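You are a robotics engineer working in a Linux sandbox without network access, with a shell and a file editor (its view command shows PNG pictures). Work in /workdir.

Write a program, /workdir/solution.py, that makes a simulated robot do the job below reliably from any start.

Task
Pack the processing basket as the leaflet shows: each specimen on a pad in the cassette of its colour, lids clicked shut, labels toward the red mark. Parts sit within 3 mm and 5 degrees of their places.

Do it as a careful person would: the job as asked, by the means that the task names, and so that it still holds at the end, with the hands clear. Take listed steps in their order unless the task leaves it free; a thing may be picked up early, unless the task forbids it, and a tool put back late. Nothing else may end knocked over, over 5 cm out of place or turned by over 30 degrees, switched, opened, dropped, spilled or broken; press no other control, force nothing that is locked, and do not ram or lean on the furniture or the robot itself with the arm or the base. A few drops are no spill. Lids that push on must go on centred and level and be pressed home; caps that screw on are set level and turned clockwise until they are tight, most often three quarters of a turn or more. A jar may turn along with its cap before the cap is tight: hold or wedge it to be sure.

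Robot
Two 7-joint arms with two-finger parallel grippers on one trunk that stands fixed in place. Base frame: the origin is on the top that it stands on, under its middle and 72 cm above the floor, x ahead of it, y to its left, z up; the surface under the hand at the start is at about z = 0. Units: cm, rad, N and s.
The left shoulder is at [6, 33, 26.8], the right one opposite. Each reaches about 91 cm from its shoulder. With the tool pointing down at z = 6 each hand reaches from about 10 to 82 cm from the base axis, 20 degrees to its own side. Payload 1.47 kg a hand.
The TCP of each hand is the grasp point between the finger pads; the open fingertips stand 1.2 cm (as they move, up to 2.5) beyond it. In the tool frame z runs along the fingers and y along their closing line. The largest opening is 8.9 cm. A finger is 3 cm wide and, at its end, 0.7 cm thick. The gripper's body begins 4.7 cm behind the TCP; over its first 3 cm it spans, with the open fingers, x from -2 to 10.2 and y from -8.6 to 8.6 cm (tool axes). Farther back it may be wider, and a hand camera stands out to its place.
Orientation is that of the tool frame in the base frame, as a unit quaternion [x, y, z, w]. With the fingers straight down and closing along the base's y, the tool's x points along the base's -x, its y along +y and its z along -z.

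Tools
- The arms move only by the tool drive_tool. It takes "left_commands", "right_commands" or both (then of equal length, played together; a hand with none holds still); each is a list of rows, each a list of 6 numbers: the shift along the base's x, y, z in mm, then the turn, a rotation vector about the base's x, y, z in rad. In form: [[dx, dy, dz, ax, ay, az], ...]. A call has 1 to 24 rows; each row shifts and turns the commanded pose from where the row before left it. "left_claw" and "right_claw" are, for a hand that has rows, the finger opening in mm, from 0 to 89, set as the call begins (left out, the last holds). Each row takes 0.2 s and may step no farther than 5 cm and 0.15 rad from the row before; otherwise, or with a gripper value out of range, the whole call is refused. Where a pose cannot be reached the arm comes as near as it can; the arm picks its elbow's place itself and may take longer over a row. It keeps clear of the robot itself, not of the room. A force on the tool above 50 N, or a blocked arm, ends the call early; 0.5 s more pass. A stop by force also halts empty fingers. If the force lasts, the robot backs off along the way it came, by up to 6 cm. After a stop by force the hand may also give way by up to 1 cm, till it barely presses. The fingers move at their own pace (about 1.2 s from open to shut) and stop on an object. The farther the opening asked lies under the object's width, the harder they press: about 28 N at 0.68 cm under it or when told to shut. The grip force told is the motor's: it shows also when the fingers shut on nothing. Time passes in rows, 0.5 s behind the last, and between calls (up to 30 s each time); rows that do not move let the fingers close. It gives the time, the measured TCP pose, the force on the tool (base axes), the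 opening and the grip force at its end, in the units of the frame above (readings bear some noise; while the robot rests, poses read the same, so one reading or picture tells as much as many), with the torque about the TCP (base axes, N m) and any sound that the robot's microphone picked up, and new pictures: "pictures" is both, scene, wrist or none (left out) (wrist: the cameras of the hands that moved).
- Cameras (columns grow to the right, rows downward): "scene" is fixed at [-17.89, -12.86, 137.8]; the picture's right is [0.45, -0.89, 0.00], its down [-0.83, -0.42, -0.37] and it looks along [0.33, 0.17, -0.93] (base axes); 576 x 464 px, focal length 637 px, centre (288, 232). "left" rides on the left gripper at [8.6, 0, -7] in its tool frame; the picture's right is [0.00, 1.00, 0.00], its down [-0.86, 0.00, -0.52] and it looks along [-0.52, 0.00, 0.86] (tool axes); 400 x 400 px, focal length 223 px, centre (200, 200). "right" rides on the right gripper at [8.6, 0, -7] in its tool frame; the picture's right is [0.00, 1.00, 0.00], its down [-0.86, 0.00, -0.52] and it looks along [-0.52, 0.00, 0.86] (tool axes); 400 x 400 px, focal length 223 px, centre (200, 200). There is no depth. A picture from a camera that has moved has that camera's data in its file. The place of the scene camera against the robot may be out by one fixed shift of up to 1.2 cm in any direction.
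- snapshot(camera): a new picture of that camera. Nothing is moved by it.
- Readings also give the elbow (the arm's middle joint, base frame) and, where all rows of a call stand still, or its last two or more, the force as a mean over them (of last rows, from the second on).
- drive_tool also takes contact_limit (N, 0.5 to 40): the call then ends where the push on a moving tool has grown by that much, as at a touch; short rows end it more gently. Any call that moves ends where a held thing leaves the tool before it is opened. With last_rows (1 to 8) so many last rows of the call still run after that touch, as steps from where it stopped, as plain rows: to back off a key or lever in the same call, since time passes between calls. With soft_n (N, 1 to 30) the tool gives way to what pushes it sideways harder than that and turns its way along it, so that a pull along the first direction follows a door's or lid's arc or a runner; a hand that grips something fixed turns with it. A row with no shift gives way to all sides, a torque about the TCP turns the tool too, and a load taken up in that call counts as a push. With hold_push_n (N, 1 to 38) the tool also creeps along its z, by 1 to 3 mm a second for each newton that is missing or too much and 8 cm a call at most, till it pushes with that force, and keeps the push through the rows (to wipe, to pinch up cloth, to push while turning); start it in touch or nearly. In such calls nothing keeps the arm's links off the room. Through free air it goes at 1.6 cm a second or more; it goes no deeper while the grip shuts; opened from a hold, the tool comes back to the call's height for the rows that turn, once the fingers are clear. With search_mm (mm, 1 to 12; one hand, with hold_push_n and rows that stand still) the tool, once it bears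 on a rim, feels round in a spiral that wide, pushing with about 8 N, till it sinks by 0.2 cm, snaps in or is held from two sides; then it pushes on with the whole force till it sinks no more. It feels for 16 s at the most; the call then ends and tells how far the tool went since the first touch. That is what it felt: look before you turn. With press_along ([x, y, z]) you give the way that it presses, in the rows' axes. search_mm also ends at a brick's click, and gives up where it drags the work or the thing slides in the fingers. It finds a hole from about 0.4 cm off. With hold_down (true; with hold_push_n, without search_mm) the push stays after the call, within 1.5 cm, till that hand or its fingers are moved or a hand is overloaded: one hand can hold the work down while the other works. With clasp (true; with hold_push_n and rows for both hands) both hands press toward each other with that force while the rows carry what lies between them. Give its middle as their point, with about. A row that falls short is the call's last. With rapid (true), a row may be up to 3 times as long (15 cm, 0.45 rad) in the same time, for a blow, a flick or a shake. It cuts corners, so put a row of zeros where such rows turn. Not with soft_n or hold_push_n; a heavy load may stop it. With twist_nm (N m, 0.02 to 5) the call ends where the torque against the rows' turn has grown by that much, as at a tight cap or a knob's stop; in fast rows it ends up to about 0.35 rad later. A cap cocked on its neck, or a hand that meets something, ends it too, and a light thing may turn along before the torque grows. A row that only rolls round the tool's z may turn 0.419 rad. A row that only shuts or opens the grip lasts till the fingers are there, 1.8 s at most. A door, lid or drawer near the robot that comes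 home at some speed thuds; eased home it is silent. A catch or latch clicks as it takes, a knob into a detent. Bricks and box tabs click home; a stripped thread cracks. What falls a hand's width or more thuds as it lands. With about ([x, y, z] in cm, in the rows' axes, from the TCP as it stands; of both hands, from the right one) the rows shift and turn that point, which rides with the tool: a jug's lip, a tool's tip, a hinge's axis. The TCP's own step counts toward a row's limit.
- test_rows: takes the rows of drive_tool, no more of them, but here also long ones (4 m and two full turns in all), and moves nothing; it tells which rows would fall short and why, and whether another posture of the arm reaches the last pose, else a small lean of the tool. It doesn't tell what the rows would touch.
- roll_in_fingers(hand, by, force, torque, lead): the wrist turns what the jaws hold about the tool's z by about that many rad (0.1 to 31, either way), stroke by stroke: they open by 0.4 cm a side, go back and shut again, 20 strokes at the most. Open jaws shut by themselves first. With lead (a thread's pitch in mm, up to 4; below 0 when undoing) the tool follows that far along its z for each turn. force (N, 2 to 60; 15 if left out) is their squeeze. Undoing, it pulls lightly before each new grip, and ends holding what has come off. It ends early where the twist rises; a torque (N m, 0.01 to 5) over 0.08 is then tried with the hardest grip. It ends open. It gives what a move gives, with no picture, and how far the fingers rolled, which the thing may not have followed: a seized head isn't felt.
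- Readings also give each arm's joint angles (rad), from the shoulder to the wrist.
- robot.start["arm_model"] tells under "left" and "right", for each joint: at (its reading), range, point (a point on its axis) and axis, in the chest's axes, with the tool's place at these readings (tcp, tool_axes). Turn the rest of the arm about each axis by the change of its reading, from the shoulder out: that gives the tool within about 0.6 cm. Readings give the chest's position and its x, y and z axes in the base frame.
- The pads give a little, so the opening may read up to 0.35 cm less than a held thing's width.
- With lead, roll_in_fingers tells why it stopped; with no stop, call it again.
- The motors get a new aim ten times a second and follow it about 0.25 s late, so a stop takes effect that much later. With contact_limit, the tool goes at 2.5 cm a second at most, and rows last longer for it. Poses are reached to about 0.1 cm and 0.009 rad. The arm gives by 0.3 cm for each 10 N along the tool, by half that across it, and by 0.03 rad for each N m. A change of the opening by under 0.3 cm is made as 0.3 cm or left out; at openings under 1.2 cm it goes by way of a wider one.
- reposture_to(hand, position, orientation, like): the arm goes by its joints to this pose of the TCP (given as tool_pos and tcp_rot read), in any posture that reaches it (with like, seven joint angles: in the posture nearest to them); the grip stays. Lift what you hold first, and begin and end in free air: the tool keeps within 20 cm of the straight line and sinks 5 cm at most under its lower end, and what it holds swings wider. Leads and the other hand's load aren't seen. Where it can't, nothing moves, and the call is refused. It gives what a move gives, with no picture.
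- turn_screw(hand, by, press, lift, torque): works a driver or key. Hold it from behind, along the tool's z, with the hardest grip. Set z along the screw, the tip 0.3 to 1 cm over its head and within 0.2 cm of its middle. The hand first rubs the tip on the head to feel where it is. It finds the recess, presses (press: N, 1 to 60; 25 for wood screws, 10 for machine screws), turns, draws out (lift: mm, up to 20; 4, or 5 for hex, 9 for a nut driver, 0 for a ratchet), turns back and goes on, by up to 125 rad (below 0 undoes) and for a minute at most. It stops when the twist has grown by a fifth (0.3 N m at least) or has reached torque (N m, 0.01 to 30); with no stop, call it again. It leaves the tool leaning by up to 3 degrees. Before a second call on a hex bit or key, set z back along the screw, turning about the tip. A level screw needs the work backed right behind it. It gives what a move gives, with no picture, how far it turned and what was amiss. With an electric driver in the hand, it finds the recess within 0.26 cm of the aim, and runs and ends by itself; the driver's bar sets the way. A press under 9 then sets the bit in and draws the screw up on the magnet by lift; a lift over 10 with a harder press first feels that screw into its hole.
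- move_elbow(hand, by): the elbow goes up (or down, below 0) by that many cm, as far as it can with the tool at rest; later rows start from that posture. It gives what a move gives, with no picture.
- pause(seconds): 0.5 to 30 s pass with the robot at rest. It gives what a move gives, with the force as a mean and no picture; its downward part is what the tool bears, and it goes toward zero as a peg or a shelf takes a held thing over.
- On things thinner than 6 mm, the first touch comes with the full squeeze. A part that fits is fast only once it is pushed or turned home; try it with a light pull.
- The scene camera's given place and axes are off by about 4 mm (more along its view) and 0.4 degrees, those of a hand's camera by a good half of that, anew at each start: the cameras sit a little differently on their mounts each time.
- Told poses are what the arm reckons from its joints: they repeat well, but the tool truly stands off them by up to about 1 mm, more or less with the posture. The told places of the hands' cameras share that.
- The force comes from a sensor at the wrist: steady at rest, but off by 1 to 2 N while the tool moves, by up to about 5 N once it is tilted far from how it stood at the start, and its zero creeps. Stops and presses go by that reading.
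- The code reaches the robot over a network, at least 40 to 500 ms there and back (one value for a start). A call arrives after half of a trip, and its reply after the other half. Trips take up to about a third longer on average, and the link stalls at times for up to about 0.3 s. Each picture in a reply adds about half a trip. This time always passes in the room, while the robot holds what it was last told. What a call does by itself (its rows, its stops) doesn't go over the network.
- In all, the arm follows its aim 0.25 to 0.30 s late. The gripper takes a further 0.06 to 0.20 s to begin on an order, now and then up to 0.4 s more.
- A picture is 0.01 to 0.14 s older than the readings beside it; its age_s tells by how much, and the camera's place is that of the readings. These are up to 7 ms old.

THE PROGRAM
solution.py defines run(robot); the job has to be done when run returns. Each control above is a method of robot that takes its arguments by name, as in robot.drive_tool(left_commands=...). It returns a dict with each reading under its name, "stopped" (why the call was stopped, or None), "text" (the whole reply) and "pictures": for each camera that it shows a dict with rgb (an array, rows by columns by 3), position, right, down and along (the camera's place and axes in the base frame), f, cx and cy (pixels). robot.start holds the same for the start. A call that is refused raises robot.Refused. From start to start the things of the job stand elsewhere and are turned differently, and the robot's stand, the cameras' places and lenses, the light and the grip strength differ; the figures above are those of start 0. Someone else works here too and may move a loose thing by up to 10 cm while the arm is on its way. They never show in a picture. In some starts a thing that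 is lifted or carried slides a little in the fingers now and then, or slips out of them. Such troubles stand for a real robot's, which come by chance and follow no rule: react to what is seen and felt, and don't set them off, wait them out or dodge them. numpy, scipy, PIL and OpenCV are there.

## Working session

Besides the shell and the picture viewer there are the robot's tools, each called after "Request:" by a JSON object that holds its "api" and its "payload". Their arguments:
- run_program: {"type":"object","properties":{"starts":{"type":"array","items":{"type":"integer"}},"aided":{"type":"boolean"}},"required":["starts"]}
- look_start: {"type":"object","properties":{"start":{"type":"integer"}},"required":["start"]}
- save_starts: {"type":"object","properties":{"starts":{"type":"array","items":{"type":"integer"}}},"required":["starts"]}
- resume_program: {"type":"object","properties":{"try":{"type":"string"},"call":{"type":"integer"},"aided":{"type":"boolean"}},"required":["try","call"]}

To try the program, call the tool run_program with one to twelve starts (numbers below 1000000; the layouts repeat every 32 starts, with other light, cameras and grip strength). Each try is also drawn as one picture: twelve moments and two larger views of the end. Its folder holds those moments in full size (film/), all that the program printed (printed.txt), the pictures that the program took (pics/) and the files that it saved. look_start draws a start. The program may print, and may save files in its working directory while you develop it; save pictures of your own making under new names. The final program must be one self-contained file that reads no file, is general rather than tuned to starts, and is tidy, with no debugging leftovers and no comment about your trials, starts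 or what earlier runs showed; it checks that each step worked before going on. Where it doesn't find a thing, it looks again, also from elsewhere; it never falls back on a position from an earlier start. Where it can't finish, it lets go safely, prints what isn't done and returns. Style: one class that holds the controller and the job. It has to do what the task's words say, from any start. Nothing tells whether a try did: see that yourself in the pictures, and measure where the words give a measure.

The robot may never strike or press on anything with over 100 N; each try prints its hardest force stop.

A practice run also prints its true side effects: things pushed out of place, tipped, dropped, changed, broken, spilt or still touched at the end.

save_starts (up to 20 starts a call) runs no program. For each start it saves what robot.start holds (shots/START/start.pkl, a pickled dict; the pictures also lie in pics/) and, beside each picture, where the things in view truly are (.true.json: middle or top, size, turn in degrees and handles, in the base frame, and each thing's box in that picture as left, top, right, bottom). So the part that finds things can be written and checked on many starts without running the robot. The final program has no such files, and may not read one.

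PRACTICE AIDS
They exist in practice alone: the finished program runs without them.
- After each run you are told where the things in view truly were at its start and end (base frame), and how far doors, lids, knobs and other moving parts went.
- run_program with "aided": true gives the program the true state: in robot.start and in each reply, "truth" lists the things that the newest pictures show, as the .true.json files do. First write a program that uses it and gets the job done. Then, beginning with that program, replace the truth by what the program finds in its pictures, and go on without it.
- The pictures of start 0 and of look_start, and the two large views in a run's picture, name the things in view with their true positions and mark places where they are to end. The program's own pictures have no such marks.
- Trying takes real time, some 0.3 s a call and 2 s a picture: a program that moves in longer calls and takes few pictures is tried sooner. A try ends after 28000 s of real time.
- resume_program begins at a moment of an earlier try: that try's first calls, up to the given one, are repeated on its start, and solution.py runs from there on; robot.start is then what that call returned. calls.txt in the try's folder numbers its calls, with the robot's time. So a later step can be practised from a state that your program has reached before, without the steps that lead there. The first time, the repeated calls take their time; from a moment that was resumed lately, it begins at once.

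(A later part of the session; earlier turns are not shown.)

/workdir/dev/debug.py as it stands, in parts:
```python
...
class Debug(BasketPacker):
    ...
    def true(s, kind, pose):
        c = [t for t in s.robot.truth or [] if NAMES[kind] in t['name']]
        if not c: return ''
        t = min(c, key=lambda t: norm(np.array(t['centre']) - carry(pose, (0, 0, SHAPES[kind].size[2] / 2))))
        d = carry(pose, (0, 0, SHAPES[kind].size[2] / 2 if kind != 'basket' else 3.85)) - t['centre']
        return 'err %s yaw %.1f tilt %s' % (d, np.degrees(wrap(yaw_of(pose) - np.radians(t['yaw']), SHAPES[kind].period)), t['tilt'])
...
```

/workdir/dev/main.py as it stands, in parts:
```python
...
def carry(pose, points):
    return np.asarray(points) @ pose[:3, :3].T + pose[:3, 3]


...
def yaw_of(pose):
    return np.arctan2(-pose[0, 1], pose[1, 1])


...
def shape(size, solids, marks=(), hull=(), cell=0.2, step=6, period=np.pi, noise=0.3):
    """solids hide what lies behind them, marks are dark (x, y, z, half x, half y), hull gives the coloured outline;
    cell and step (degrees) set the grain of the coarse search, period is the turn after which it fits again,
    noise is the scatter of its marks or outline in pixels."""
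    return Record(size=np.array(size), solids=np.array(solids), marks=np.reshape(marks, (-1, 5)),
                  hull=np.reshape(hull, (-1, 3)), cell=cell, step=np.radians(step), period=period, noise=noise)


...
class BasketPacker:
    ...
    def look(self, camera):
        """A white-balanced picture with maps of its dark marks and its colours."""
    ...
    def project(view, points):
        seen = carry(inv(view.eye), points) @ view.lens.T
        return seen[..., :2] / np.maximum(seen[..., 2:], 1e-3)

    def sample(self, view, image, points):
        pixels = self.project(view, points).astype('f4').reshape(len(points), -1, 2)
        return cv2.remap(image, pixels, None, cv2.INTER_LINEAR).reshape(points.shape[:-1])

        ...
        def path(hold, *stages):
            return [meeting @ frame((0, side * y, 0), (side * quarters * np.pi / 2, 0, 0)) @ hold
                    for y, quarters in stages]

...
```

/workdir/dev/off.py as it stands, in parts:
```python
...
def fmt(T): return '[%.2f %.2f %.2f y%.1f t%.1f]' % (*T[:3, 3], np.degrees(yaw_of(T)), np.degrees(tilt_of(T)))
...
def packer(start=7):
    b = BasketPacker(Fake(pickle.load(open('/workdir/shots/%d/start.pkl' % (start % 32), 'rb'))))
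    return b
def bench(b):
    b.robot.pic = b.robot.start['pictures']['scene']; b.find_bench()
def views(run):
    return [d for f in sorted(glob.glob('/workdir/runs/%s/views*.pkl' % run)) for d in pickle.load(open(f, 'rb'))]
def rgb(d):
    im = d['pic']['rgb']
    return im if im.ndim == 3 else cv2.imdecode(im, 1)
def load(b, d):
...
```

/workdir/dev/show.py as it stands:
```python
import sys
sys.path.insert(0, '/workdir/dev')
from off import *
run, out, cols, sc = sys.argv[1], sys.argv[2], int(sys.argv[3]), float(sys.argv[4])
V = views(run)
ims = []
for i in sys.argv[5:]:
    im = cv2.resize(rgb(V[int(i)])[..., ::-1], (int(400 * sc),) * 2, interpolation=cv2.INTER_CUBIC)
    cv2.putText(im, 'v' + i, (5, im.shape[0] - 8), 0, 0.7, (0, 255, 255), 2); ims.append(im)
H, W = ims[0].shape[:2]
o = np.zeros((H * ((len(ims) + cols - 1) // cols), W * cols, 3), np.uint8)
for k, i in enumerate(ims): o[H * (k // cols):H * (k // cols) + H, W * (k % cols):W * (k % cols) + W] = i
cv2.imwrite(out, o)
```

```bash
cd /workdir && awk '/== 4:pad/{f=1} f' runs/047_start218/log.txt | grep -v "drive right.*TOUCH" | cut -c1-190 | head -120
```

```text
== 4:pad teal #124 t=201.5 real=458
  #125 drive right t 203.4 [36.88, 0.21, 13.0] F [0.1, 0.5, -0.1] w 5.37 0.0 q [ 0.8  0.1  0.1  2.3 -0.   0.8 -0.8]   
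  hover #127 4:pad right (0, 0) cost 0.0 [30.71 -38.77 13.00 y-174.2 t0.0] [-0.2 -0.7 -0.   2.9 -0.   0.9 -0.3] 5s
  v28 inspect 4:pad True [30.66 -38.84 1.10 y-81.3 t0.0] err [0.06 0.06 0.  ] yaw -0.3 tilt 0 (44/44)
  v29 both [30.63 -38.85 1.04 y-81.2 t0.7] err [ 0.03  0.05 -0.06] yaw -0.2 tilt 0 (88/88)
  #134 drive right t 216.3 [30.63, -38.84, 3.64] F [0.0, 0.4, 0.1] w 4.4 16.2 q [-0.2 -0.3 -0.   3.  -0.   0.4 -0.4]   
  #137 repos right t 221.1 [35.41, -32.28, 14.5] F [0.1, -0.2, 0.7] w 3.67 0.1 q [ 0.  -0.5 -0.   2.8 -0.   0.9  0.2] thud stopped (right hand): the held thing left the tool 
* SETBACK #138 v30 4:pad the pad left the fingers
  v31 both [28.19 -23.01 1.11 y-81.2 t1.3] err [0.08 0.09 0.01] yaw -0.2 tilt 0 (30/30)
  v30 detect pad teal 9.7 ['[34.78 -34.94 1.10 y-99.2 t0.0]']
  v31 both [34.78 -34.95 0.90 y-96.8 t8.6] err [ 0.05 -0.04 -0.1 ] yaw 0.2 tilt 169 (88/88)
  v30 detect specimen yellow 8.9 ['[37.20 -29.71 0.90 y-81.2 t0.0]']
  v31 both [37.14 -29.72 0.96 y-81.2 t0.1] err [0.04 0.08 0.01] yaw -0.2 tilt 0 (52/52)
  v30 detect specimen green 8.9 []
  v30 detect lid None 10.1 ['[43.53 -28.73 1.10 y-81.2 t0.0]', '[44.76 -36.63 1.10 y-81.2 t0.0]']
  v31 both [43.60 -28.71 1.00 y-80.4 t5.9] err [  0.77 -16.02  -0.1 ] yaw 0.6 tilt 0 (82/120)
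  v31 both [43.66 -29.10 1.00 y-80.3 t6.6] err [  0.83 -16.41  -0.1 ] yaw 0.7 tilt 0 (72/120)
  v31 both [43.53 -28.32 1.00 y-80.3 t6.7] err [  0.7  -15.62  -0.1 ] yaw 0.7 tilt 0 (74/120)
  v31 both [44.00 -28.69 0.92 y-80.7 t3.5] err [  1.19 -15.98  -0.18] yaw 0.3 tilt 0 (40/120)
  v31 both [43.52 -28.73 1.03 y-80.4 t4.9] err [  0.69 -16.03  -0.07] yaw 0.6 tilt 0 (65/120)
  v31 both [44.77 -36.59 1.08 y-79.9 t5.3] err [  1.94 -23.9   -0.02] yaw 1.1 tilt 0 (89/117)
  v31 both [44.82 -36.98 1.08 y-79.6 t5.7] err [  2.   -24.29  -0.02] yaw 1.4 tilt 0 (81/114)
  v31 both [44.69 -36.19 1.09 y-79.6 t6.0] err [  1.86 -23.51  -0.01] yaw 1.4 tilt 0 (84/119)
  v31 both [44.93 -36.68 0.92 y-80.6 t1.4] err [  2.13 -23.98  -0.18] yaw 0.4 tilt 0 (64/116)
  v31 both [44.69 -36.80 0.80 y-80.4 t1.7] err [  1.88 -24.1   -0.3 ] yaw 0.6 tilt 0 (55/117)
  v30 detect tier None 16.4 []
  v30 detect cassette blue 10.75 []
  v30 detect cassette orange 10.75 []
  v30 detect specimen blue 8.9 ['[38.43 -37.61 0.90 y-81.2 t0.0]']
  v31 both [38.37 -37.64 1.04 y-81.2 t0.0] err [0.07 0.06 0.09] yaw -0.2 tilt 0 (44/52)
  v30 detect specimen orange 8.9 []
  v30 detect cover None 16.4 []
*   around [('specimen', '[38.37 -37.64 1.04 y-81.2 t0.0]'), ('specimen', '[37.14 -29.72 0.96 y-81.2 t0.1]')] 1s
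*   v31 examine 4:pad [35.41 -32.30 11.96 y-99.1 t0.3] -> [34.78 -34.94 0.91 y-96.5 t10.1]  err [ 0.04 -0.03 -0.09] yaw 0.5 tilt 169 11s
  #144 drive right t 237.2 [46.14, -45.4, 23.99] F [-0.1, 0.1, 0.0] w 8.89 0.0 q [-0.3 -0.2  0.   2.2  0.   1.1 -0. ]   
*   v32 spots 4:pad right 8 ['[56.56 -30.95 0.00 y-81.2 t0.0]'] 18s
  #146 drive right t 239.0 [46.14, -45.4, 23.99] F [0.1, 0.2, -0.1] w 5.37 0.0 q [-0.3 -0.2  0.   2.2  0.   1.1 -0. ]   
*   hover #148 4:pad right (0, 0) cost 3.6 [34.13 -34.50 13.20 y173.2 t2.3] [-0.  -0.5  0.   2.8 -0.   0.9  0.1] 27s
  v34 both [34.72 -34.94 0.89 y-96.5 t11.2] err [-0.01 -0.02 -0.12] yaw 0.5 tilt 169 (85/88)
  #154 drive right t 250.7 [33.82, -34.52, 3.48] F [0.2, 0.3, 0.2] w 4.4 16.7 q [-0.1 -0.2  0.1  2.9 -0.2  0.5  0.3]   
  #157 repos right t 255.9 [57.45, -30.64, 14.21] F [-0.1, 0.3, -0.8] w 3.87 0.1 q [ 0.   0.4  0.   1.8 -0.   1.2 -0.1]  stopped (right hand): the held thing left the tool 
* SETBACK #158 v35 4:pad the pad left the fingers
*   set aside #158 4:pad [57.92 -30.56 11.47 y-81.7 t0.5] ASTRAY
  v37 detect pad teal 9.7 ['[65.89 -31.51 1.10 y-81.2 t0.0]']
  v38 both [65.75 -31.94 -0.23 y-83.4 t3.2] err [ 0.05  0.05 -0.23] yaw -0.4 tilt 180 (88/88)
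  v37 detect specimen yellow 8.9 []
  v37 detect specimen green 8.9 []
  v37 detect lid None 10.1 []
  v37 detect tier None 16.4 []
  v37 detect cassette blue 10.75 []
  v37 detect cassette orange 10.75 []
  v37 detect specimen blue 8.9 []
  v37 detect specimen orange 8.9 []
  v37 detect cover None 16.4 []
  around [] 0s
*   v38 examine 4:pad [65.73 -31.91 -0.16 y-83.4 t3.4] -> [65.75 -31.94 0.00 y-83.5 t0.0]  err [0.05 0.06 0.  ] yaw -0.5 tilt 180 12s
*   v38 examine 4:pad [57.92 -30.56 11.47 y-81.7 t0.5] -> [65.75 -31.94 0.00 y-83.5 t0.0]  err [0.05 0.06 0.  ] yaw -0.5 tilt 180 19s
  #167 drive right t 268.0 [62.06, -34.45, 15.98] F [0.3, 0.0, -0.1] w 5.37 0.0 q [-0.   0.4  0.   1.8 -0.   1.  -1.7]   
  hover #169 4:pad right (0, 0) cost 0.0 [65.75 -31.94 13.00 y6.5 t0.0] [ 0.1  0.5 -0.1  1.6  0.1  1.   3. ] 12s
  v40 both [65.80 -31.88 -0.20 y-83.7 t0.5] err [ 0.1   0.12 -0.2 ] yaw -0.7 tilt 180 (88/88)
  #175 drive right t 284.3 [65.83, -31.89, 2.48] F [-0.2, 0.2, -0.1] w 4.36 16.3 q [ 0.1  0.7 -0.1  1.7  0.1  0.8  3. ]   
  #178 repos right t 289.4 [29.83, 8.91, 13.05] F [-1.6, 0.3, -0.2] w 3.67 0.0 q [ 1.   0.2  0.   2.1 -0.   0.8  2.6]  stopped (right hand): the held thing left the tool 
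* SETBACK #179 v41 4:pad the pad left the fingers
  v42 both [37.12 6.42 4.61 y-170.9 t5.2] err [ 0.23 -0.99 -1.89] yaw -1.9 tilt 162 (36/88)
  v44 both [37.90 6.18 2.82 y-173.6 t6.1] err [1.52 1.09 0.72] yaw 1.4 tilt 0 (25/84)
*   v44 examine 4:pad [36.81 7.36 6.39 y9.1 t20.5] -> [36.82 7.39 6.36 y-172.2 t21.0]  err [-0.02 -0.03 -0.15] yaw -3.2 tilt 162 7s
*   v44 examine 4:pad [29.84 8.87 10.57 y1.2 t0.5] -> [36.82 7.39 6.36 y-172.2 t21.0]  err [-0.02 -0.03 -0.15] yaw -3.2 tilt 162 19s
  #190 drive left t 308.7 [35.31, 2.85, 24.03] F [-0.5, 0.9, 0.1] w 8.89 0.0 q [ 0.8 -0.2  0.   2.2  0.   1.1 -0. ]   
*   v45 spots 4:pad left 8 ['[29.64 22.59 0.00 y53.8 t0.0]'] 10s
  #192 drive left t 310.4 [35.31, 2.85, 24.02] F [-0.5, 0.9, 0.0] w 5.39 0.1 q [ 0.8 -0.2  0.   2.2  0.   1.1 -0. ]   
  hover #195 4:pad left (0, 0) cost 0.0 [40.07 6.37 15.22 y101.0 t21.0] [ 0.7  0.2 -0.1  1.9  0.1  1.3 -0.9] 18s
  v47 both [36.70 7.54 6.24 y-170.9 t18.0] err [-0.14  0.13 -0.27] yaw -1.9 tilt 162 (88/88)
  #202 drive left t 323.6 [37.68, 7.49, 8.75] F [1.1, -1.1, 4.3] w 4.4 16.4 q [ 0.7  0.2 -0.1  2.2  0.2  1.  -0.9]   
  v48 hold 4:pad [0.12 -0.01 0.12 y-0.1 t0.9] err [-0.05 -0.01 -0.24] yaw 0.1 tilt 179 (28/28)
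  v48 basket True [32.30 5.27 0.04 y-174.9 t0.1] err [ 0.01 -0.03 -0.01] yaw 0.1 tilt 0 (75/101)
  #209 drive left t 331.6 [28.43, 4.21, 11.66] F [0.8, 1.0, 5.6] w 4.4 16.2 q [ 0.8 -0.2  0.1  2.6  0.   0.7 -0.6]  stopped in row 6 (left hand): TOUCH 
  #210 drive left t 333.2 [28.5, 3.96, 10.92] F [0.4, 1.4, 9.4] w 4.4 16.0 q [ 0.8 -0.2  0.1  2.6  0.   0.7 -0.6]  stopped in row 5 (left hand): TOUCH 
  #211 drive left t 334.5 [28.56, 3.86, 10.94] F [0.7, 1.3, 9.3] w 4.4 16.2 q [ 0.8 -0.2  0.1  2.6  0.   0.7 -0.6]  stopped in row 4 (left hand): TOUCH 
*   lower 4:pad False 4 [ 0.32 -0.57  5.04]
  v49 hold 4:pad [0.18 0.00 0.07 y-0.0 t1.5] err [-0.02  0.1  -0.16] yaw -0.2 tilt 179 (28/28)
  v49 basket True [32.30 5.30 0.04 y-174.9 t0.2] err [ 0.01  0.   -0.01] yaw 0.1 tilt 0 (77/101)
  #217 drive left t 339.9 [28.32, 4.44, 11.62] F [-0.6, 0.3, 0.8] w 4.4 16.3 q [ 0.8 -0.2  0.1  2.6  0.   0.7 -0.6]  stopped in row 5 (left hand): TOUCH 
  #218 drive left t 341.0 [28.36, 4.49, 11.53] F [-0.9, 0.7, 0.2] w 4.4 16.0 q [ 0.8 -0.2  0.1  2.6  0.   0.7 -0.6]  stopped in row 3 (left hand): TOUCH 
*   lower 4:pad False 3 [ 0.11 -0.03  5.64]
* SETBACK #218 v50 4:pad the pad did not go into its place
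  #222 drive left t 347.4 [29.55, 22.65, 8.6] F [-0.5, 0.0, 4.2] w 4.4 15.6 q [ 0.4 -0.5 -0.   3.   0.   0.6 -0.2]  stopped in row 12 (left hand): TOUCH 
  #223 drive left t 348.9 [29.58, 22.62, 7.79] F [0.1, 1.2, 4.2] w 4.4 16.0 q [ 0.4 -0.5  0.   3.   0.   0.6 -0.2]  stopped in row 5 (left hand): TOUCH 
  #224 drive left t 350.0 [29.6, 22.67, 7.79] F [-0.1, 0.8, 3.0] w 4.4 16.1 q [ 0.4 -0.5  0.   3.   0.   0.6 -0.2]  stopped in row 3 (left hand): TOUCH 
  #225 drive left t 351.3 [29.43, 22.62, 7.81] F [-1.0, 0.8, 3.8] w 5.17 0.8 q [ 0.4 -0.5  0.   3.   0.   0.6 -0.2]   
*   set aside #226 4:pad [29.76 22.57 5.22 y-126.2 t0.3] ASTRAY
  v50 detect pad teal 9.7 ['[30.88 24.60 1.10 y-75.2 t0.0]']
  v51 both [30.62 24.36 1.73 y-77.2 t29.3] err [ 0.12  0.05 -0.1 ] yaw 0.8 tilt 147 (70/88)
  v50 detect specimen yellow 8.9 []
  v50 detect specimen green 8.9 []
  v50 detect lid None 10.1 []
  v50 detect tier None 16.4 []
  v50 detect cassette blue 10.75 []
  v50 detect cassette orange 10.75 ['[22.13 30.29 0.40 y-81.2 t0.0]']
  v51 both [21.99 30.20 0.46 y-82.2 t2.4] err [0.01 0.03 0.01] yaw 0.8 tilt 0 (124/126)
  v51 both [22.31 30.45 0.14 y95.0 t5.1] err [ 0.24  0.24 -0.31] yaw 178.0 tilt 0 (78/126)
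  v51 both [22.03 30.15 0.57 y-82.8 t0.1] err [ 0.03 -0.05  0.12] yaw 0.2 tilt 0 (102/102)
  v51 both [22.08 29.77 0.56 y-82.7 t0.5] err [ 0.08 -0.43  0.11] yaw 0.3 tilt 0 (101/102)
  v51 both [21.98 30.55 0.57 y-82.9 t0.3] err [-0.02  0.35  0.12] yaw 0.1 tilt 0 (90/102)
  v51 both [22.28 30.21 0.53 y-83.5 t1.3] err [0.26 0.   0.08] yaw -0.5 tilt 0 (54/102)
  v51 both [21.48 30.10 0.54 y-82.7 t0.2] err [-0.52 -0.1   0.09] yaw 0.3 tilt 0 (59/102)
  v51 both [22.03 30.15 0.57 y-82.8 t0.1] err [ 0.03 -0.05  0.12] yaw 0.2 tilt 0 (102/102)
  v51 both [22.08 29.76 0.56 y-82.7 t0.5] err [ 0.08 -0.43  0.11] yaw 0.3 tilt 0 (101/102)
  v51 both [21.98 30.55 0.57 y-82.9 t0.3] err [-0.02  0.35  0.12] yaw 0.1 tilt 0 (90/102)
  v51 both [22.28 30.21 0.53 y-83.5 t1.3] err [0.26 0.   0.08] yaw -0.5 tilt 0 (54/102)
  v51 both [21.48 30.10 0.54 y-82.7 t0.3] err [-0.52 -0.1   0.09] yaw 0.3 tilt 0 (59/102)
  v50 detect specimen blue 8.9 []
  v50 detect specimen orange 8.9 []
  v50 detect cover None 16.4 []
  around [] 1s
*   v51 examine 4:pad [29.76 22.57 5.22 y-126.2 t0.3] -> [30.55 24.31 1.89 y-77.7 t34.4]  err [ 0.03 -0.    0.05] yaw 0.3 tilt 147 15s
  #233 drive left t 367.8 [46.13, 20.58, 24.03] F [-1.1, 0.6, 0.0] w 8.89 0.1 q [ 0.3 -0.2  0.   2.2  0.   1.1  0. ]   
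*   v52 spots 4:pad left 8 ['[30.96 22.72 0.00 y-81.2 t0.0]'] 14s
  #235 drive left t 369.6 [46.14, 20.58, 24.03] F [-1.1, 0.7, 0.0] w 5.39 0.0 q [ 0.3 -0.2  0.   2.2  0.   1.1 -0. ]   
*   hover #237 4:pad left (0, 0) cost 4.8 [28.91 24.59 13.25 y10.3 t2.9] [ 0.4 -0.7 -0.   3.   0.   0.9 -2.7] 25s
  #239 drive left t 377.0 [29.05, 24.26, 7.88] F [0.0, 1.4, 3.7] w 5.43 0.5 q [ 0.4 -0.6 -0.1  3.   0.   0.6 -2.7]  stopped in row 13 (left hand): TOUCH 
```

View /workdir/runs/047_start218/film.png

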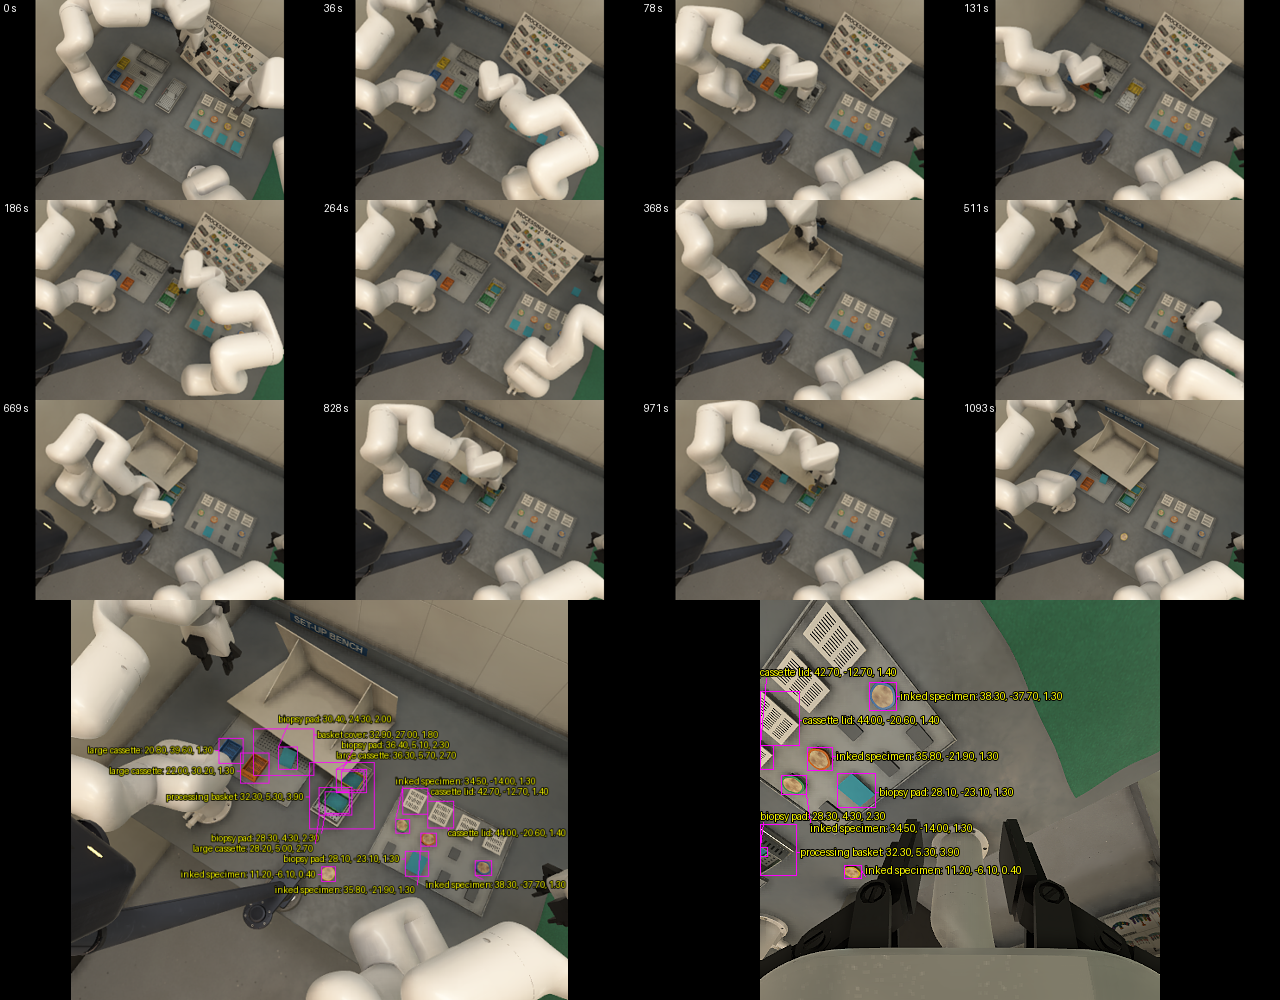

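```bash
cd /workdir && cat > dev/t_leaf.py <<'EOF'
from off import *
import json
for n in range(32):
    b = packer(n); bench(b)
    T = {}
    for f in glob.glob('/workdir/shots/%d/pics/*.true.json' % n):
        j = json.load(open(f))
        for t in (j if isinstance(j, list) else j.get('things', j)): T.setdefault(t['name'], t)
    out = []
    for name, t in T.items():
        if 'leaflet' in name or 'specimen tray' in name or 'processing' in name:
            out.append('%s %s y%.0f %s' % (name.split()[-1], carry(inv(b.bench), t['centre']).round(1), t['yaw'] - np.degrees(yaw_of(b.bench)), t['size'] if 'leaflet' in name else ''))
    print(n, fmt(b.bench), *sorted(out), sep=' | ')
    if n == 0: print(list(T))
EOF
python3 dev/t_leaf.py | cut -c1-220
```

```text
0 | [22.18 18.65 0.00 y-3.4 t0.0] | basket [ 5.6 -5.1  3.9] y-99 
['processing basket', 'upper tier', 'large cassette', 'biopsy pad', 'inked specimen', 'basket cover', 'cassette lid']
1 | [25.48 6.83 0.00 y4.8 t0.0] | basket [-2.  -4.6  3.9] y-35 
2 | [21.62 11.39 0.00 y2.9 t0.0] | basket [ 2.9 -4.5  3.9] y-23 
3 | [21.27 19.07 0.00 y7.4 t0.0] | basket [ 3.  -4.6  3.9] y-148 
4 | [22.77 6.29 0.00 y-3.3 t0.0] | basket [-3.1 -9.5  3.9] y74 
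5 | [21.35 14.14 0.00 y3.0 t0.0] | basket [ 7.1 -3.8  3.9] y-109 
6 | [24.85 3.98 0.00 y-7.0 t0.0] | basket [ 8.2 -5.3  3.9] y-149 
7 | [21.63 10.84 0.00 y-2.0 t0.0] | basket [ 2.1 -4.2  3.9] y-103 
8 | [25.22 0.24 0.00 y-2.3 t0.0] | basket [7.3 2.1 3.9] y144 
9 | [26.62 -2.30 0.00 y-4.9 t0.0] | basket [-7.6 -3.4  3.9] y80 
10 | [22.13 4.12 0.00 y-1.6 t0.0] | basket [ 7.3 -3.4  3.9] y135 
11 | [23.82 16.15 0.00 y-4.8 t0.0] | basket [-1.2 -9.7  3.9] y81 
12 | [25.48 -5.34 0.00 y-3.7 t0.0] | basket [-1.7 -0.3  3.9] y12 
13 | [24.96 6.60 0.00 y6.2 t0.0] | basket [ 3.5 -0.2  3.9] y171 
14 | [29.78 6.94 0.00 y-13.0 t0.0] | basket [ 4.7 -2.9  3.9] y37 
15 | [23.75 15.46 0.00 y-2.0 t0.0] | basket [ 3.  -5.2  3.9] y-135 
16 | [21.91 6.36 0.00 y3.1 t0.0] | basket [ 5.9 -4.6  3.9] y151 
17 | [19.89 7.33 0.00 y-1.4 t0.0] | basket [ 4.9 -3.7  3.9] y-170 
18 | [22.42 8.72 0.00 y1.8 t0.0] | basket [-0.6 -7.5  3.9] y169 
19 | [24.72 0.28 0.00 y-2.6 t0.0] | basket [ 4.5 -5.8  3.9] y23 
20 | [25.86 7.58 0.00 y-1.5 t0.0] | basket [ 5.7 -2.2  3.9] y-142 
21 | [26.86 -1.56 0.00 y-5.2 t0.0] | basket [ 5.8 -6.   3.9] y-18 
22 | [23.68 -1.84 0.00 y-8.5 t0.0] | basket [-3.7 -7.7  3.9] y-120 
23 | [24.77 9.38 0.00 y-7.7 t0.0] | basket [ 6.8 -3.5  3.9] y95 
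24 | [25.64 6.66 0.00 y-7.8 t0.0] | basket [-0.2 -9.5  3.9] y22 
25 | [55.46 18.97 0.00 y-78.9 t0.0] | basket [-3.3 -4.7  3.9] y-34 
26 | [26.41 2.61 0.00 y4.5 t0.0] | basket [6.1 2.2 3.9] y-180 
27 | [23.20 6.68 0.00 y0.9 t0.0] | basket [ 8.6 -0.6  3.9] y-163 
28 | [23.30 5.50 0.00 y-2.2 t0.0] | basket [ 1.4 -6.2  3.9] y-89 
29 | [24.83 6.15 0.00 y2.8 t0.0] | basket [-1.3 -3.9  3.9] y110 
30 | [24.11 11.71 0.00 y-1.6 t0.0] | basket [ 1.4 -4.4  3.9] y-113 
31 | [26.25 5.80 0.00 y-7.0 t0.0] | basket [ 6.  -9.6  3.9] y129 
```

```bash
cd /workdir && python3 dev/show.py 047_start218 /tmp/l1.png 4 0.8 32 35 36 37 38 39 41 45
```

```text
(no output)
```

View /tmp/l1.png

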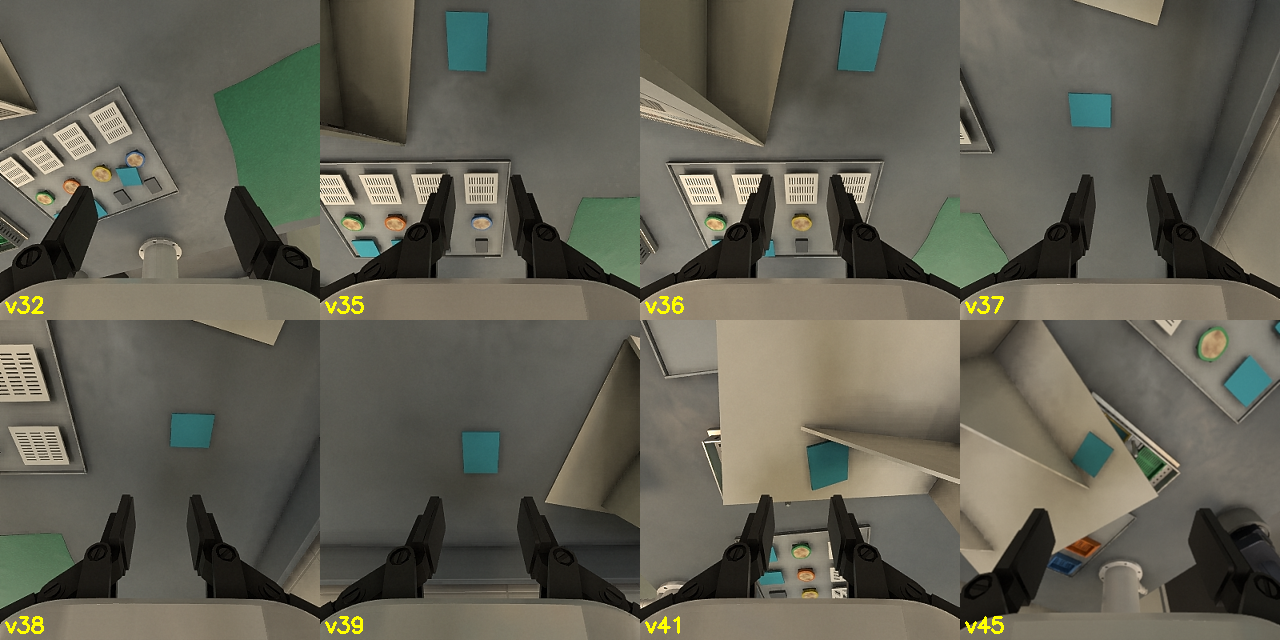

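```bash
cd /workdir && cat > dev/t_leaf2.py <<'EOF'
from off import *
import os
out = {}
for run in sorted(glob.glob('/workdir/runs/04[237]_*') + glob.glob('/workdir/runs/03[0-9]_*')):
    name = os.path.basename(run); n = int(name.split('start')[1].split('_')[0])
    try: V = views(name)
    except Exception as e: continue
    L = [(i, t, d) for i, d in enumerate(V) for t in d['truth'] or [] if 'leaflet' in t['name']]
    tr = [t for d in V for t in d['truth'] or [] if 'specimen tray' in t['name']]
    if not L or V[0].get('bench') is None: continue
    B = V[0]['bench']; t = L[0][1]
    moved = max(norm(np.subtract(u['centre'], t['centre'])) for _, u, _ in L)
    print(name, n % 32, len(L), 'v', L[0][0], L[-1][0], carry(inv(B), t['centre']).round(1), 'y%.0f' % (t['yaw'] - np.degrees(yaw_of(B))), t['size'], t['tilt'], 'moved %.1f' % moved, 'tray', tr and carry(inv(B), tr[0]['centre']).round(1), tr and round(t['yaw'] - tr[0]['yaw']))
    out.setdefault(n % 32, t)
print(t)
pickle.dump(out, open('/workdir/dev/leaf.pkl', 'wb')); print(sorted(out))
EOF
python3 dev/t_leaf2.py | cut -c1-200 | sort -k2 -n | head -90
```

```text
Traceback (most recent call last):
  File "/workdir/dev/t_leaf2.py", line 15, in <module>
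    print(t)
          ^
NameError: name 't' is not defined. Did you mean: 'tr'?
```

```bash
cd /workdir && cat > dev/t_leaf3.py <<'EOF'
from off import *
V = views('047_start218')
print(len(V), V[0].keys())
for i in (0, 10, 32, 35, 36, 39, 41):
    print(i, sorted({t['name'] for t in V[i]['truth'] or []}))
EOF
python3 dev/t_leaf3.py | cut -c1-250; grep -rl "leaflet" --include=*.json --include=*.txt . | head; ls; ls runs/047_start218 runs/047_start218/film
```

```text
171 dict_keys(['hand', 'pic', 'truth', 'state', 'mount', 'excess', 'call', 'basket', 'tray_yaw', 'bench', 'packed', 'sightings', 'held', 'grasp'])
0 ['basket cover', 'biopsy pad', 'cassette lid', 'inked specimen', 'large cassette', 'processing basket', 'upper tier']
10 ['basket cover', 'biopsy pad', 'cassette lid', 'inked specimen', 'large cassette', 'processing basket', 'upper tier']
32 ['basket cover', 'biopsy pad', 'cassette lid', 'inked specimen', 'large cassette', 'processing basket', 'upper tier']
35 ['basket cover', 'biopsy pad', 'cassette lid', 'inked specimen', 'large cassette', 'processing basket', 'upper tier']
36 ['basket cover', 'biopsy pad', 'cassette lid', 'inked specimen', 'large cassette', 'processing basket', 'upper tier']
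39 ['basket cover', 'biopsy pad', 'cassette lid', 'inked specimen', 'large cassette', 'processing basket', 'upper tier']
41 ['basket cover', 'biopsy pad', 'cassette lid', 'inked specimen', 'large cassette', 'processing basket', 'upper tier']
dev
log.txt
pics
runs
shots
solution.py
start0
runs/047_start218:
calls.txt
film
film.png
log.txt
pics
printed.txt
solution.py
views000.pkl
views060.pkl
views120.pkl

runs/047_start218/film:
00_0s.png
01_36s.png
02_78s.png
03_131s.png
04_186s.png
05_264s.png
06_368s.png
07_511s.png
08_669s.png
09_828s.png
10_971s.png
11_1093s.png
```

```bash
cd /workdir && cat > dev/t_leaf4.py <<'EOF'
from off import *
tiles = []
for n in range(32):
    b = packer(n); bench(b); v = b.look('scene')
    xs = np.arange(80, -10, -0.5); ys = np.arange(60, -70, -0.5)
    g = np.dstack(np.meshgrid(ys, xs, 0))[..., [1, 0, 2]]
    P = carry(b.bench, g)
    im = np.dstack([b.sample(v, c, P) for c in cv2.split(v.rgb)])[..., ::-1]
    im = np.ascontiguousarray(np.clip(im * 110 / np.median(im), 0, 255).astype('u1'))
    for x in (20, 40, 60): cv2.line(im, (0, (80 - x) * 2), (260, (80 - x) * 2), (0, 0, 255), 1)
    for y in (-40, -20, 0, 20, 40): cv2.line(im, ((60 - y) * 2, 0), ((60 - y) * 2, 180), (255, 0, 0) if y else (0, 255, 0), 1)
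    cv2.putText(im, str(n), (3, 15), 0, 0.5, (0, 255, 255), 2)
    tiles.append(im)
tiles += [tiles[0] * 0] * 4
cv2.imwrite('/tmp/l2.png', np.vstack([np.hstack(tiles[i:i + 6]) for i in range(0, 36, 6)]))
EOF
python3 dev/t_leaf4.py
```

```text
(no output)
```

View /tmp/l2.png

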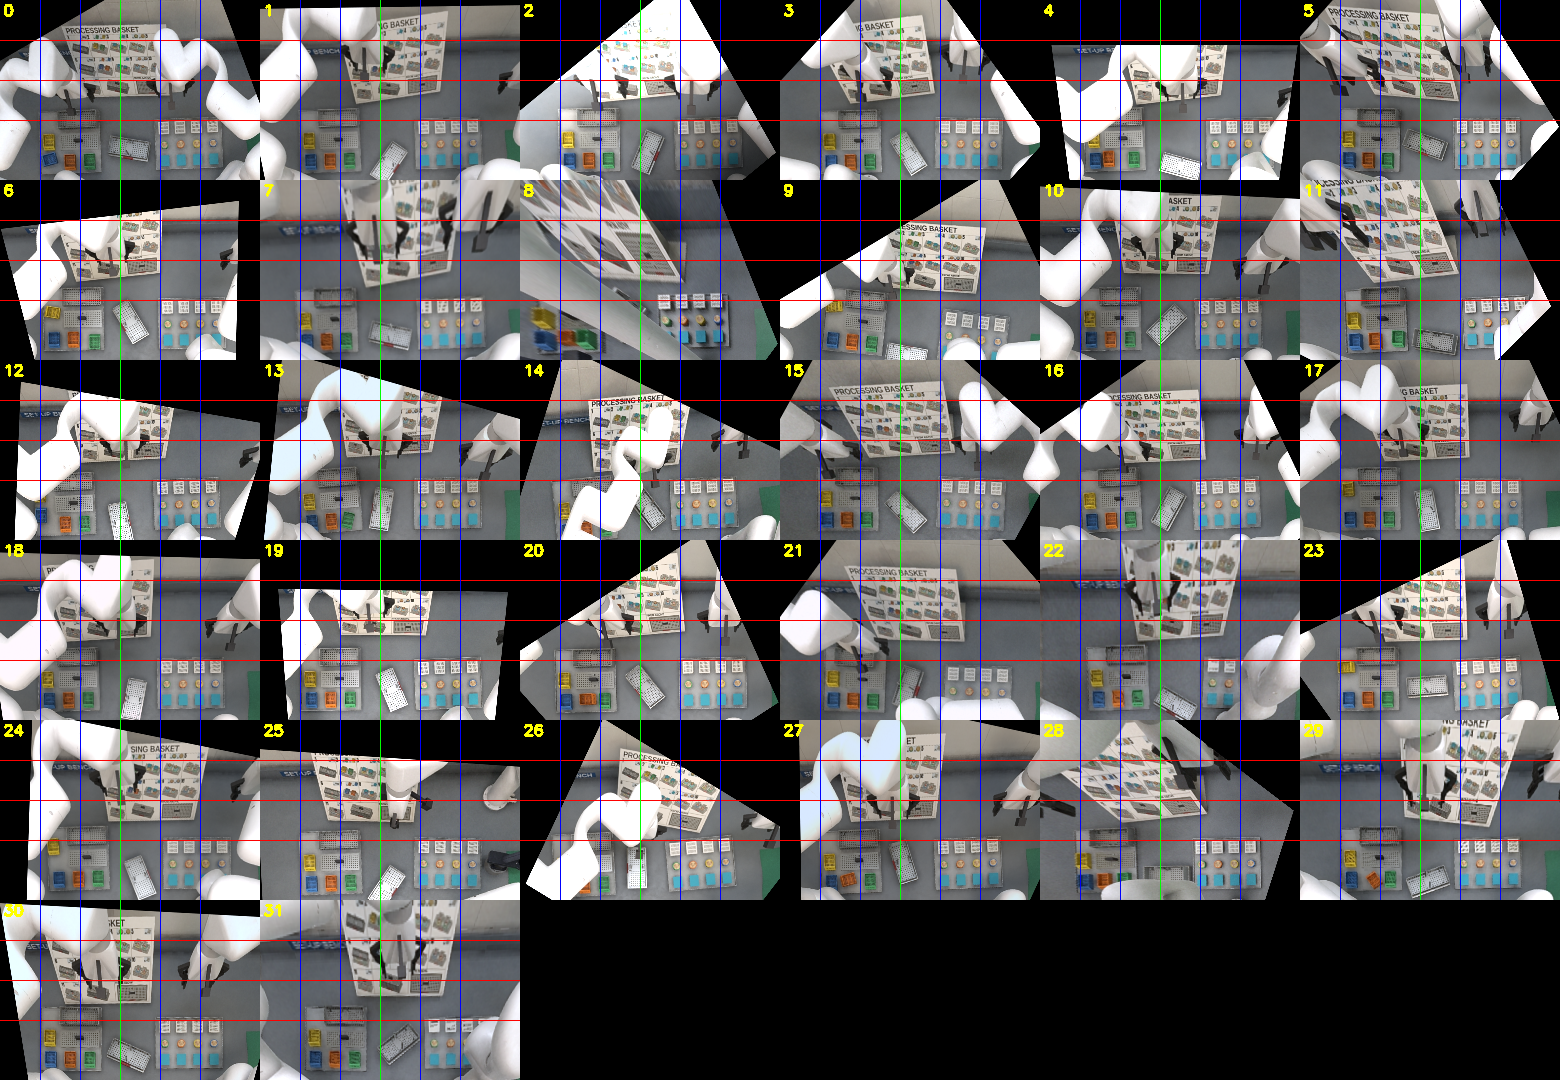

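```bash
cd /workdir && cat > dev/leafcheck.py <<'EOF'
# did the leaflet move between the first and the last film frame?
from off import *
import json, os
res = []
for run in sorted(r for a in sys.argv[1:] for r in glob.glob('/workdir/runs/%s_*' % a)):
    n = int(run.split('start')[1]); b = packer(n); bench(b); v = b.look('scene')
    F = [cv2.imread(f, 0) for f in sorted(glob.glob(run + '/film/*.png'))]
    mask = np.zeros_like(F[-1])
    P = carry(b.bench, [(30, -25, 2), (30, 12, 2), (39, 12, 22), (39, -25, 22)])
    cv2.fillPoly(mask, [np.int32(b.project(v, P) * F[-1].shape[1] / v.rgb.shape[1])], 255)
    best = (0, 0, 0)
    pts = cv2.goodFeaturesToTrack(F[-1], 150, 0.05, 4, mask=mask)
    for k in (0, 1):
        q, st, err = cv2.calcOpticalFlowPyrLK(F[-1], F[k], pts, None, winSize=(11, 11), maxLevel=0)
        ok = (st[:, 0] > 0) & (err[:, 0] < 6)
        if ok.sum() > best[0]: best = (ok.sum(), np.median(norm((q - pts)[ok, 0], axis=1)), len(pts))
    res.append('%d:%d/%.2f' % (n, best[0], best[1]))
print(' '.join(res))
EOF
python3 dev/leafcheck.py 039 042 043 046 047
cat > dev/t_leaf5.py <<'EOF'
from off import *
b = packer(218); V = views('047_start218')
def ray(i, px):
    v = load(b, V[i]); d = v.eye[:3, :3] @ inv(v.lens) @ np.r_[np.array(px) / 0.8, 1]; return v.eye[:3, 3], d
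def ground(i, px):
    o, d = ray(i, px); return carry(inv(b.bench), o - d * o[2] / d[2])
print('foot corner', ground(35, (405 - 320, 143)), ground(36, (763 - 640, 145)), 'back corner', ground(39, (546 - 320, 502 - 320)))
# the board's side edge in two views: intersect the planes
N = []
for i, a, c in ((35, (85, 143), (0, 127)), (36, (123, 145), (0, 80))):
    N.append(np.cross(ray(i, a)[1], ray(i, c)[1]))
e = b.bench[:3, :3].T @ np.cross(*N); print('edge', e / e[2])
EOF
python3 dev/t_leaf5.py
```

```text
121:56/0.08 129:39/0.04 160:57/0.01 162:0/0.00 163:4/0.47 164:10/0.01 165:20/0.14 166:20/0.07 167:0/0.00 168:6/0.02 169:26/0.94 172:10/0.04 173:46/0.07 174:0/0.00 175:7/0.14 176:13/0.05 177:19/0.02 178:1/0.08 179:30/0.03 180:80/0.01 181:22/0.09 182:9/0.12 183:84/0.01 184:57/0.03 185:21/0.09 186:8/2.90 187:3/0.11 188:22/0.03 189:1/0.12 190:0/0.00 191:0/0.00 192:43/0.03 193:4/0.07 194:1/12.57 195:1/0.89 196:1/0.17 197:4/0.17 198:2/1.20 199:1/0.05 200:0/0.00 201:116/0.02 202:0/0.00 203:12/0.01 204:17/0.01 205:32/0.03 206:7/0.09 207:16/0.01 208:67/0.04 209:16/0.04 210:2/0.14 211:22/0.14 212:61/0.02 213:63/0.01 214:0/0.00 215:61/4.41 216:17/0.15 217:11/0.02 218:6/4.28 219:0/0.00 220:0/0.00
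foot corner [ 24.08 -32.56   0.  ] [ 23.59 -30.04   0.  ] back corner [ 44.39 -31.77   0.  ]
edge [ 0.56 -0.12  1.  ]
```

```bash
cd /workdir && cat > dev/leafcheck.py <<'EOF'
# did the leaflet move during the film? pixels, per frame, against the last frame
from off import *
import json, os
still = []
for run in sorted(r for a in sys.argv[1:] for r in glob.glob('/workdir/runs/%s_*' % a)):
    n = int(run.split('start')[1]); b = packer(n); bench(b); v = b.look('scene')
    names = sorted(glob.glob(run + '/film/*.png')); F = [cv2.GaussianBlur(cv2.imread(f, 0), (0, 0), 0.7) for f in names]
    mask = np.zeros_like(F[-1])
    P = carry(b.bench, [(29, -32, 1), (29, 20, 1), (39, 20, 24), (39, -32, 24)])
    cv2.fillPoly(mask, [np.int32(b.project(v, P) * F[-1].shape[1] / v.rgb.shape[1])], 255)
    pts = cv2.goodFeaturesToTrack(F[-1], 150, 0.02, 5, mask=mask)[:, 0].astype(int) + 30
    F = [cv2.copyMakeBorder(f, 30, 30, 30, 30, cv2.BORDER_REFLECT) for f in F]
    out = []
    for f in F[:-1]:
        d = []
        for x, y in pts:
            _, s, _, loc = cv2.minMaxLoc(cv2.matchTemplate(f[y - 28:y + 29, x - 28:x + 29], F[-1][y - 9:y + 10, x - 9:x + 10], cv2.TM_CCOEFF_NORMED))
            if s > 0.9: d.append(norm(np.subtract(loc, 19)))
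        out.append('%.0f' % np.percentile(d, 60) if len(d) > 3 else '?')
    if set(out) <= {'0', '?'} and '0' in out[:2]: still.append(n)
    else: print(os.path.basename(run), ' '.join(out), [os.path.basename(x)[3:-4] for x in names][:-1])
print('still:', still)
EOF
python3 dev/leafcheck.py 039 042 043 046 047
```

```text
039_start163 9 8 19 14 19 19 20 10 0 17 0 ['0s', '33s', '86s', '127s', '179s', '249s', '390s', '540s', '665s', '777s', '961s']
039_start167 5 5 2 2 11 2 2 5 1 0 ? ['0s', '37s', '75s', '133s', '189s', '265s', '367s', '508s', '663s', '824s', '964s']
039_start169 1 1 1 1 1 1 1 1 1 1 1 ['0s', '47s', '86s', '140s', '196s', '308s', '425s', '618s', '724s', '895s', '1048s']
043_start186 6 1 0 1 1 1 0 0 0 0 0 ['0s', '51s', '102s', '179s', '292s', '448s', '653s', '810s', '998s', '1297s', '1599s']
043_start189 ? ? ? ? ? ? ? ? 0 0 0 ['0s', '36s', '77s', '131s', '187s', '263s', '365s', '509s', '665s', '823s', '963s']
043_start191 ? ? ? ? ? ? ? 1 1 1 1 ['0s', '32s', '83s', '119s', '195s', '275s', '424s', '628s', '776s', '911s', '1126s']
043_start194 7 12 5 5 5 6 2 6 1 12 16 ['0s', '37s', '94s', '132s', '186s', '260s', '412s', '566s', '700s', '820s', '1012s']
043_start195 3 15 3 3 3 2 3 ? 2 12 16 ['0s', '36s', '93s', '140s', '197s', '309s', '428s', '666s', '782s', '913s', '1125s']
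043_start196 ? 0 0 1 17 ? ? 1 1 19 ? ['0s', '35s', '74s', '127s', '186s', '257s', '362s', '504s', '656s', '808s', '945s']
046_start198 25 1 1 1 8 0 0 0 0 0 0 ['0s', '49s', '90s', '146s', '207s', '322s', '444s', '646s', '759s', '935s', '1092s']
047_start209 0 0 0 0 0 0 0 0 1 0 0 ['0s', '38s', '82s', '140s', '206s', '286s', '393s', '547s', '718s', '886s', '1035s']
047_start214 1 0 0 0 0 0 0 0 0 14 0 ['0s', '34s', '88s', '129s', '182s', '290s', '400s', '616s', '723s', '846s', '1043s']
047_start215 4 4 4 4 4 4 4 4 4 2 0 ['0s', '34s', '90s', '143s', '206s', '286s', '445s', '613s', '758s', '892s', '1099s']
047_start218 7 0 14 13 0 1 7 1 4 2 1 ['0s', '36s', '78s', '131s', '186s', '264s', '368s', '511s', '669s', '828s', '971s']
047_start220 ? 20 1 1 1 10 19 1 1 16 ? ['0s', '32s', '70s', '105s', '155s', '213s', '339s', '469s', '617s', '728s', '854s']
still: [121, 129, 160, 162, 164, 165, 166, 168, 172, 173, 174, 175, 176, 177, 178, 179, 180, 181, 182, 183, 184, 185, 187, 188, 190, 192, 193, 197, 199, 200, 201, 202, 203, 204, 205, 206, 207, 208, 210, 211, 212, 213, 216, 217, 219]
```

```bash
cd /workdir && cat > dev/leafshow.py <<'EOF'
from off import *
tiles = []
for n in map(int, sys.argv[1:]):
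    run = sorted(glob.glob('/workdir/runs/0[3-9]*_start%d' % n))[0]
    b = packer(n); bench(b); v = b.look('scene')
    names = sorted(glob.glob(run + '/film/*.png'))
    c = b.project(v, carry(b.bench, [(33, -5, 12)]))[0]; s = 1.3 * norm(np.subtract(*b.project(v, carry(b.bench, [(33, -35, 12), (33, 25, 12)]))))
    F = [cv2.imread(f) for f in names]
    row = [cv2.resize(cv2.getRectSubPix(f, (int(s), int(s * 0.75)), tuple(c)), (240, 180)) for f in (F[0], F[-1])]
    g = [cv2.cvtColor(r, cv2.COLOR_BGR2GRAY) for r in row]
    row.append(np.dstack([g[0], g[0], g[1]]))
    im = np.hstack(row); cv2.putText(im, str(n), (3, 15), 0, 0.5, (0, 255, 255), 2); tiles.append(im)
tiles += [tiles[0] * 0] * (len(tiles) % 2)
cv2.imwrite('/tmp/l3.png', np.vstack([np.hstack(tiles[i:i + 2]) for i in range(0, len(tiles), 2)]))
EOF
python3 dev/leafshow.py 163 167 169 189 191 194 195 196 215 220
```

```text
(no output)
```

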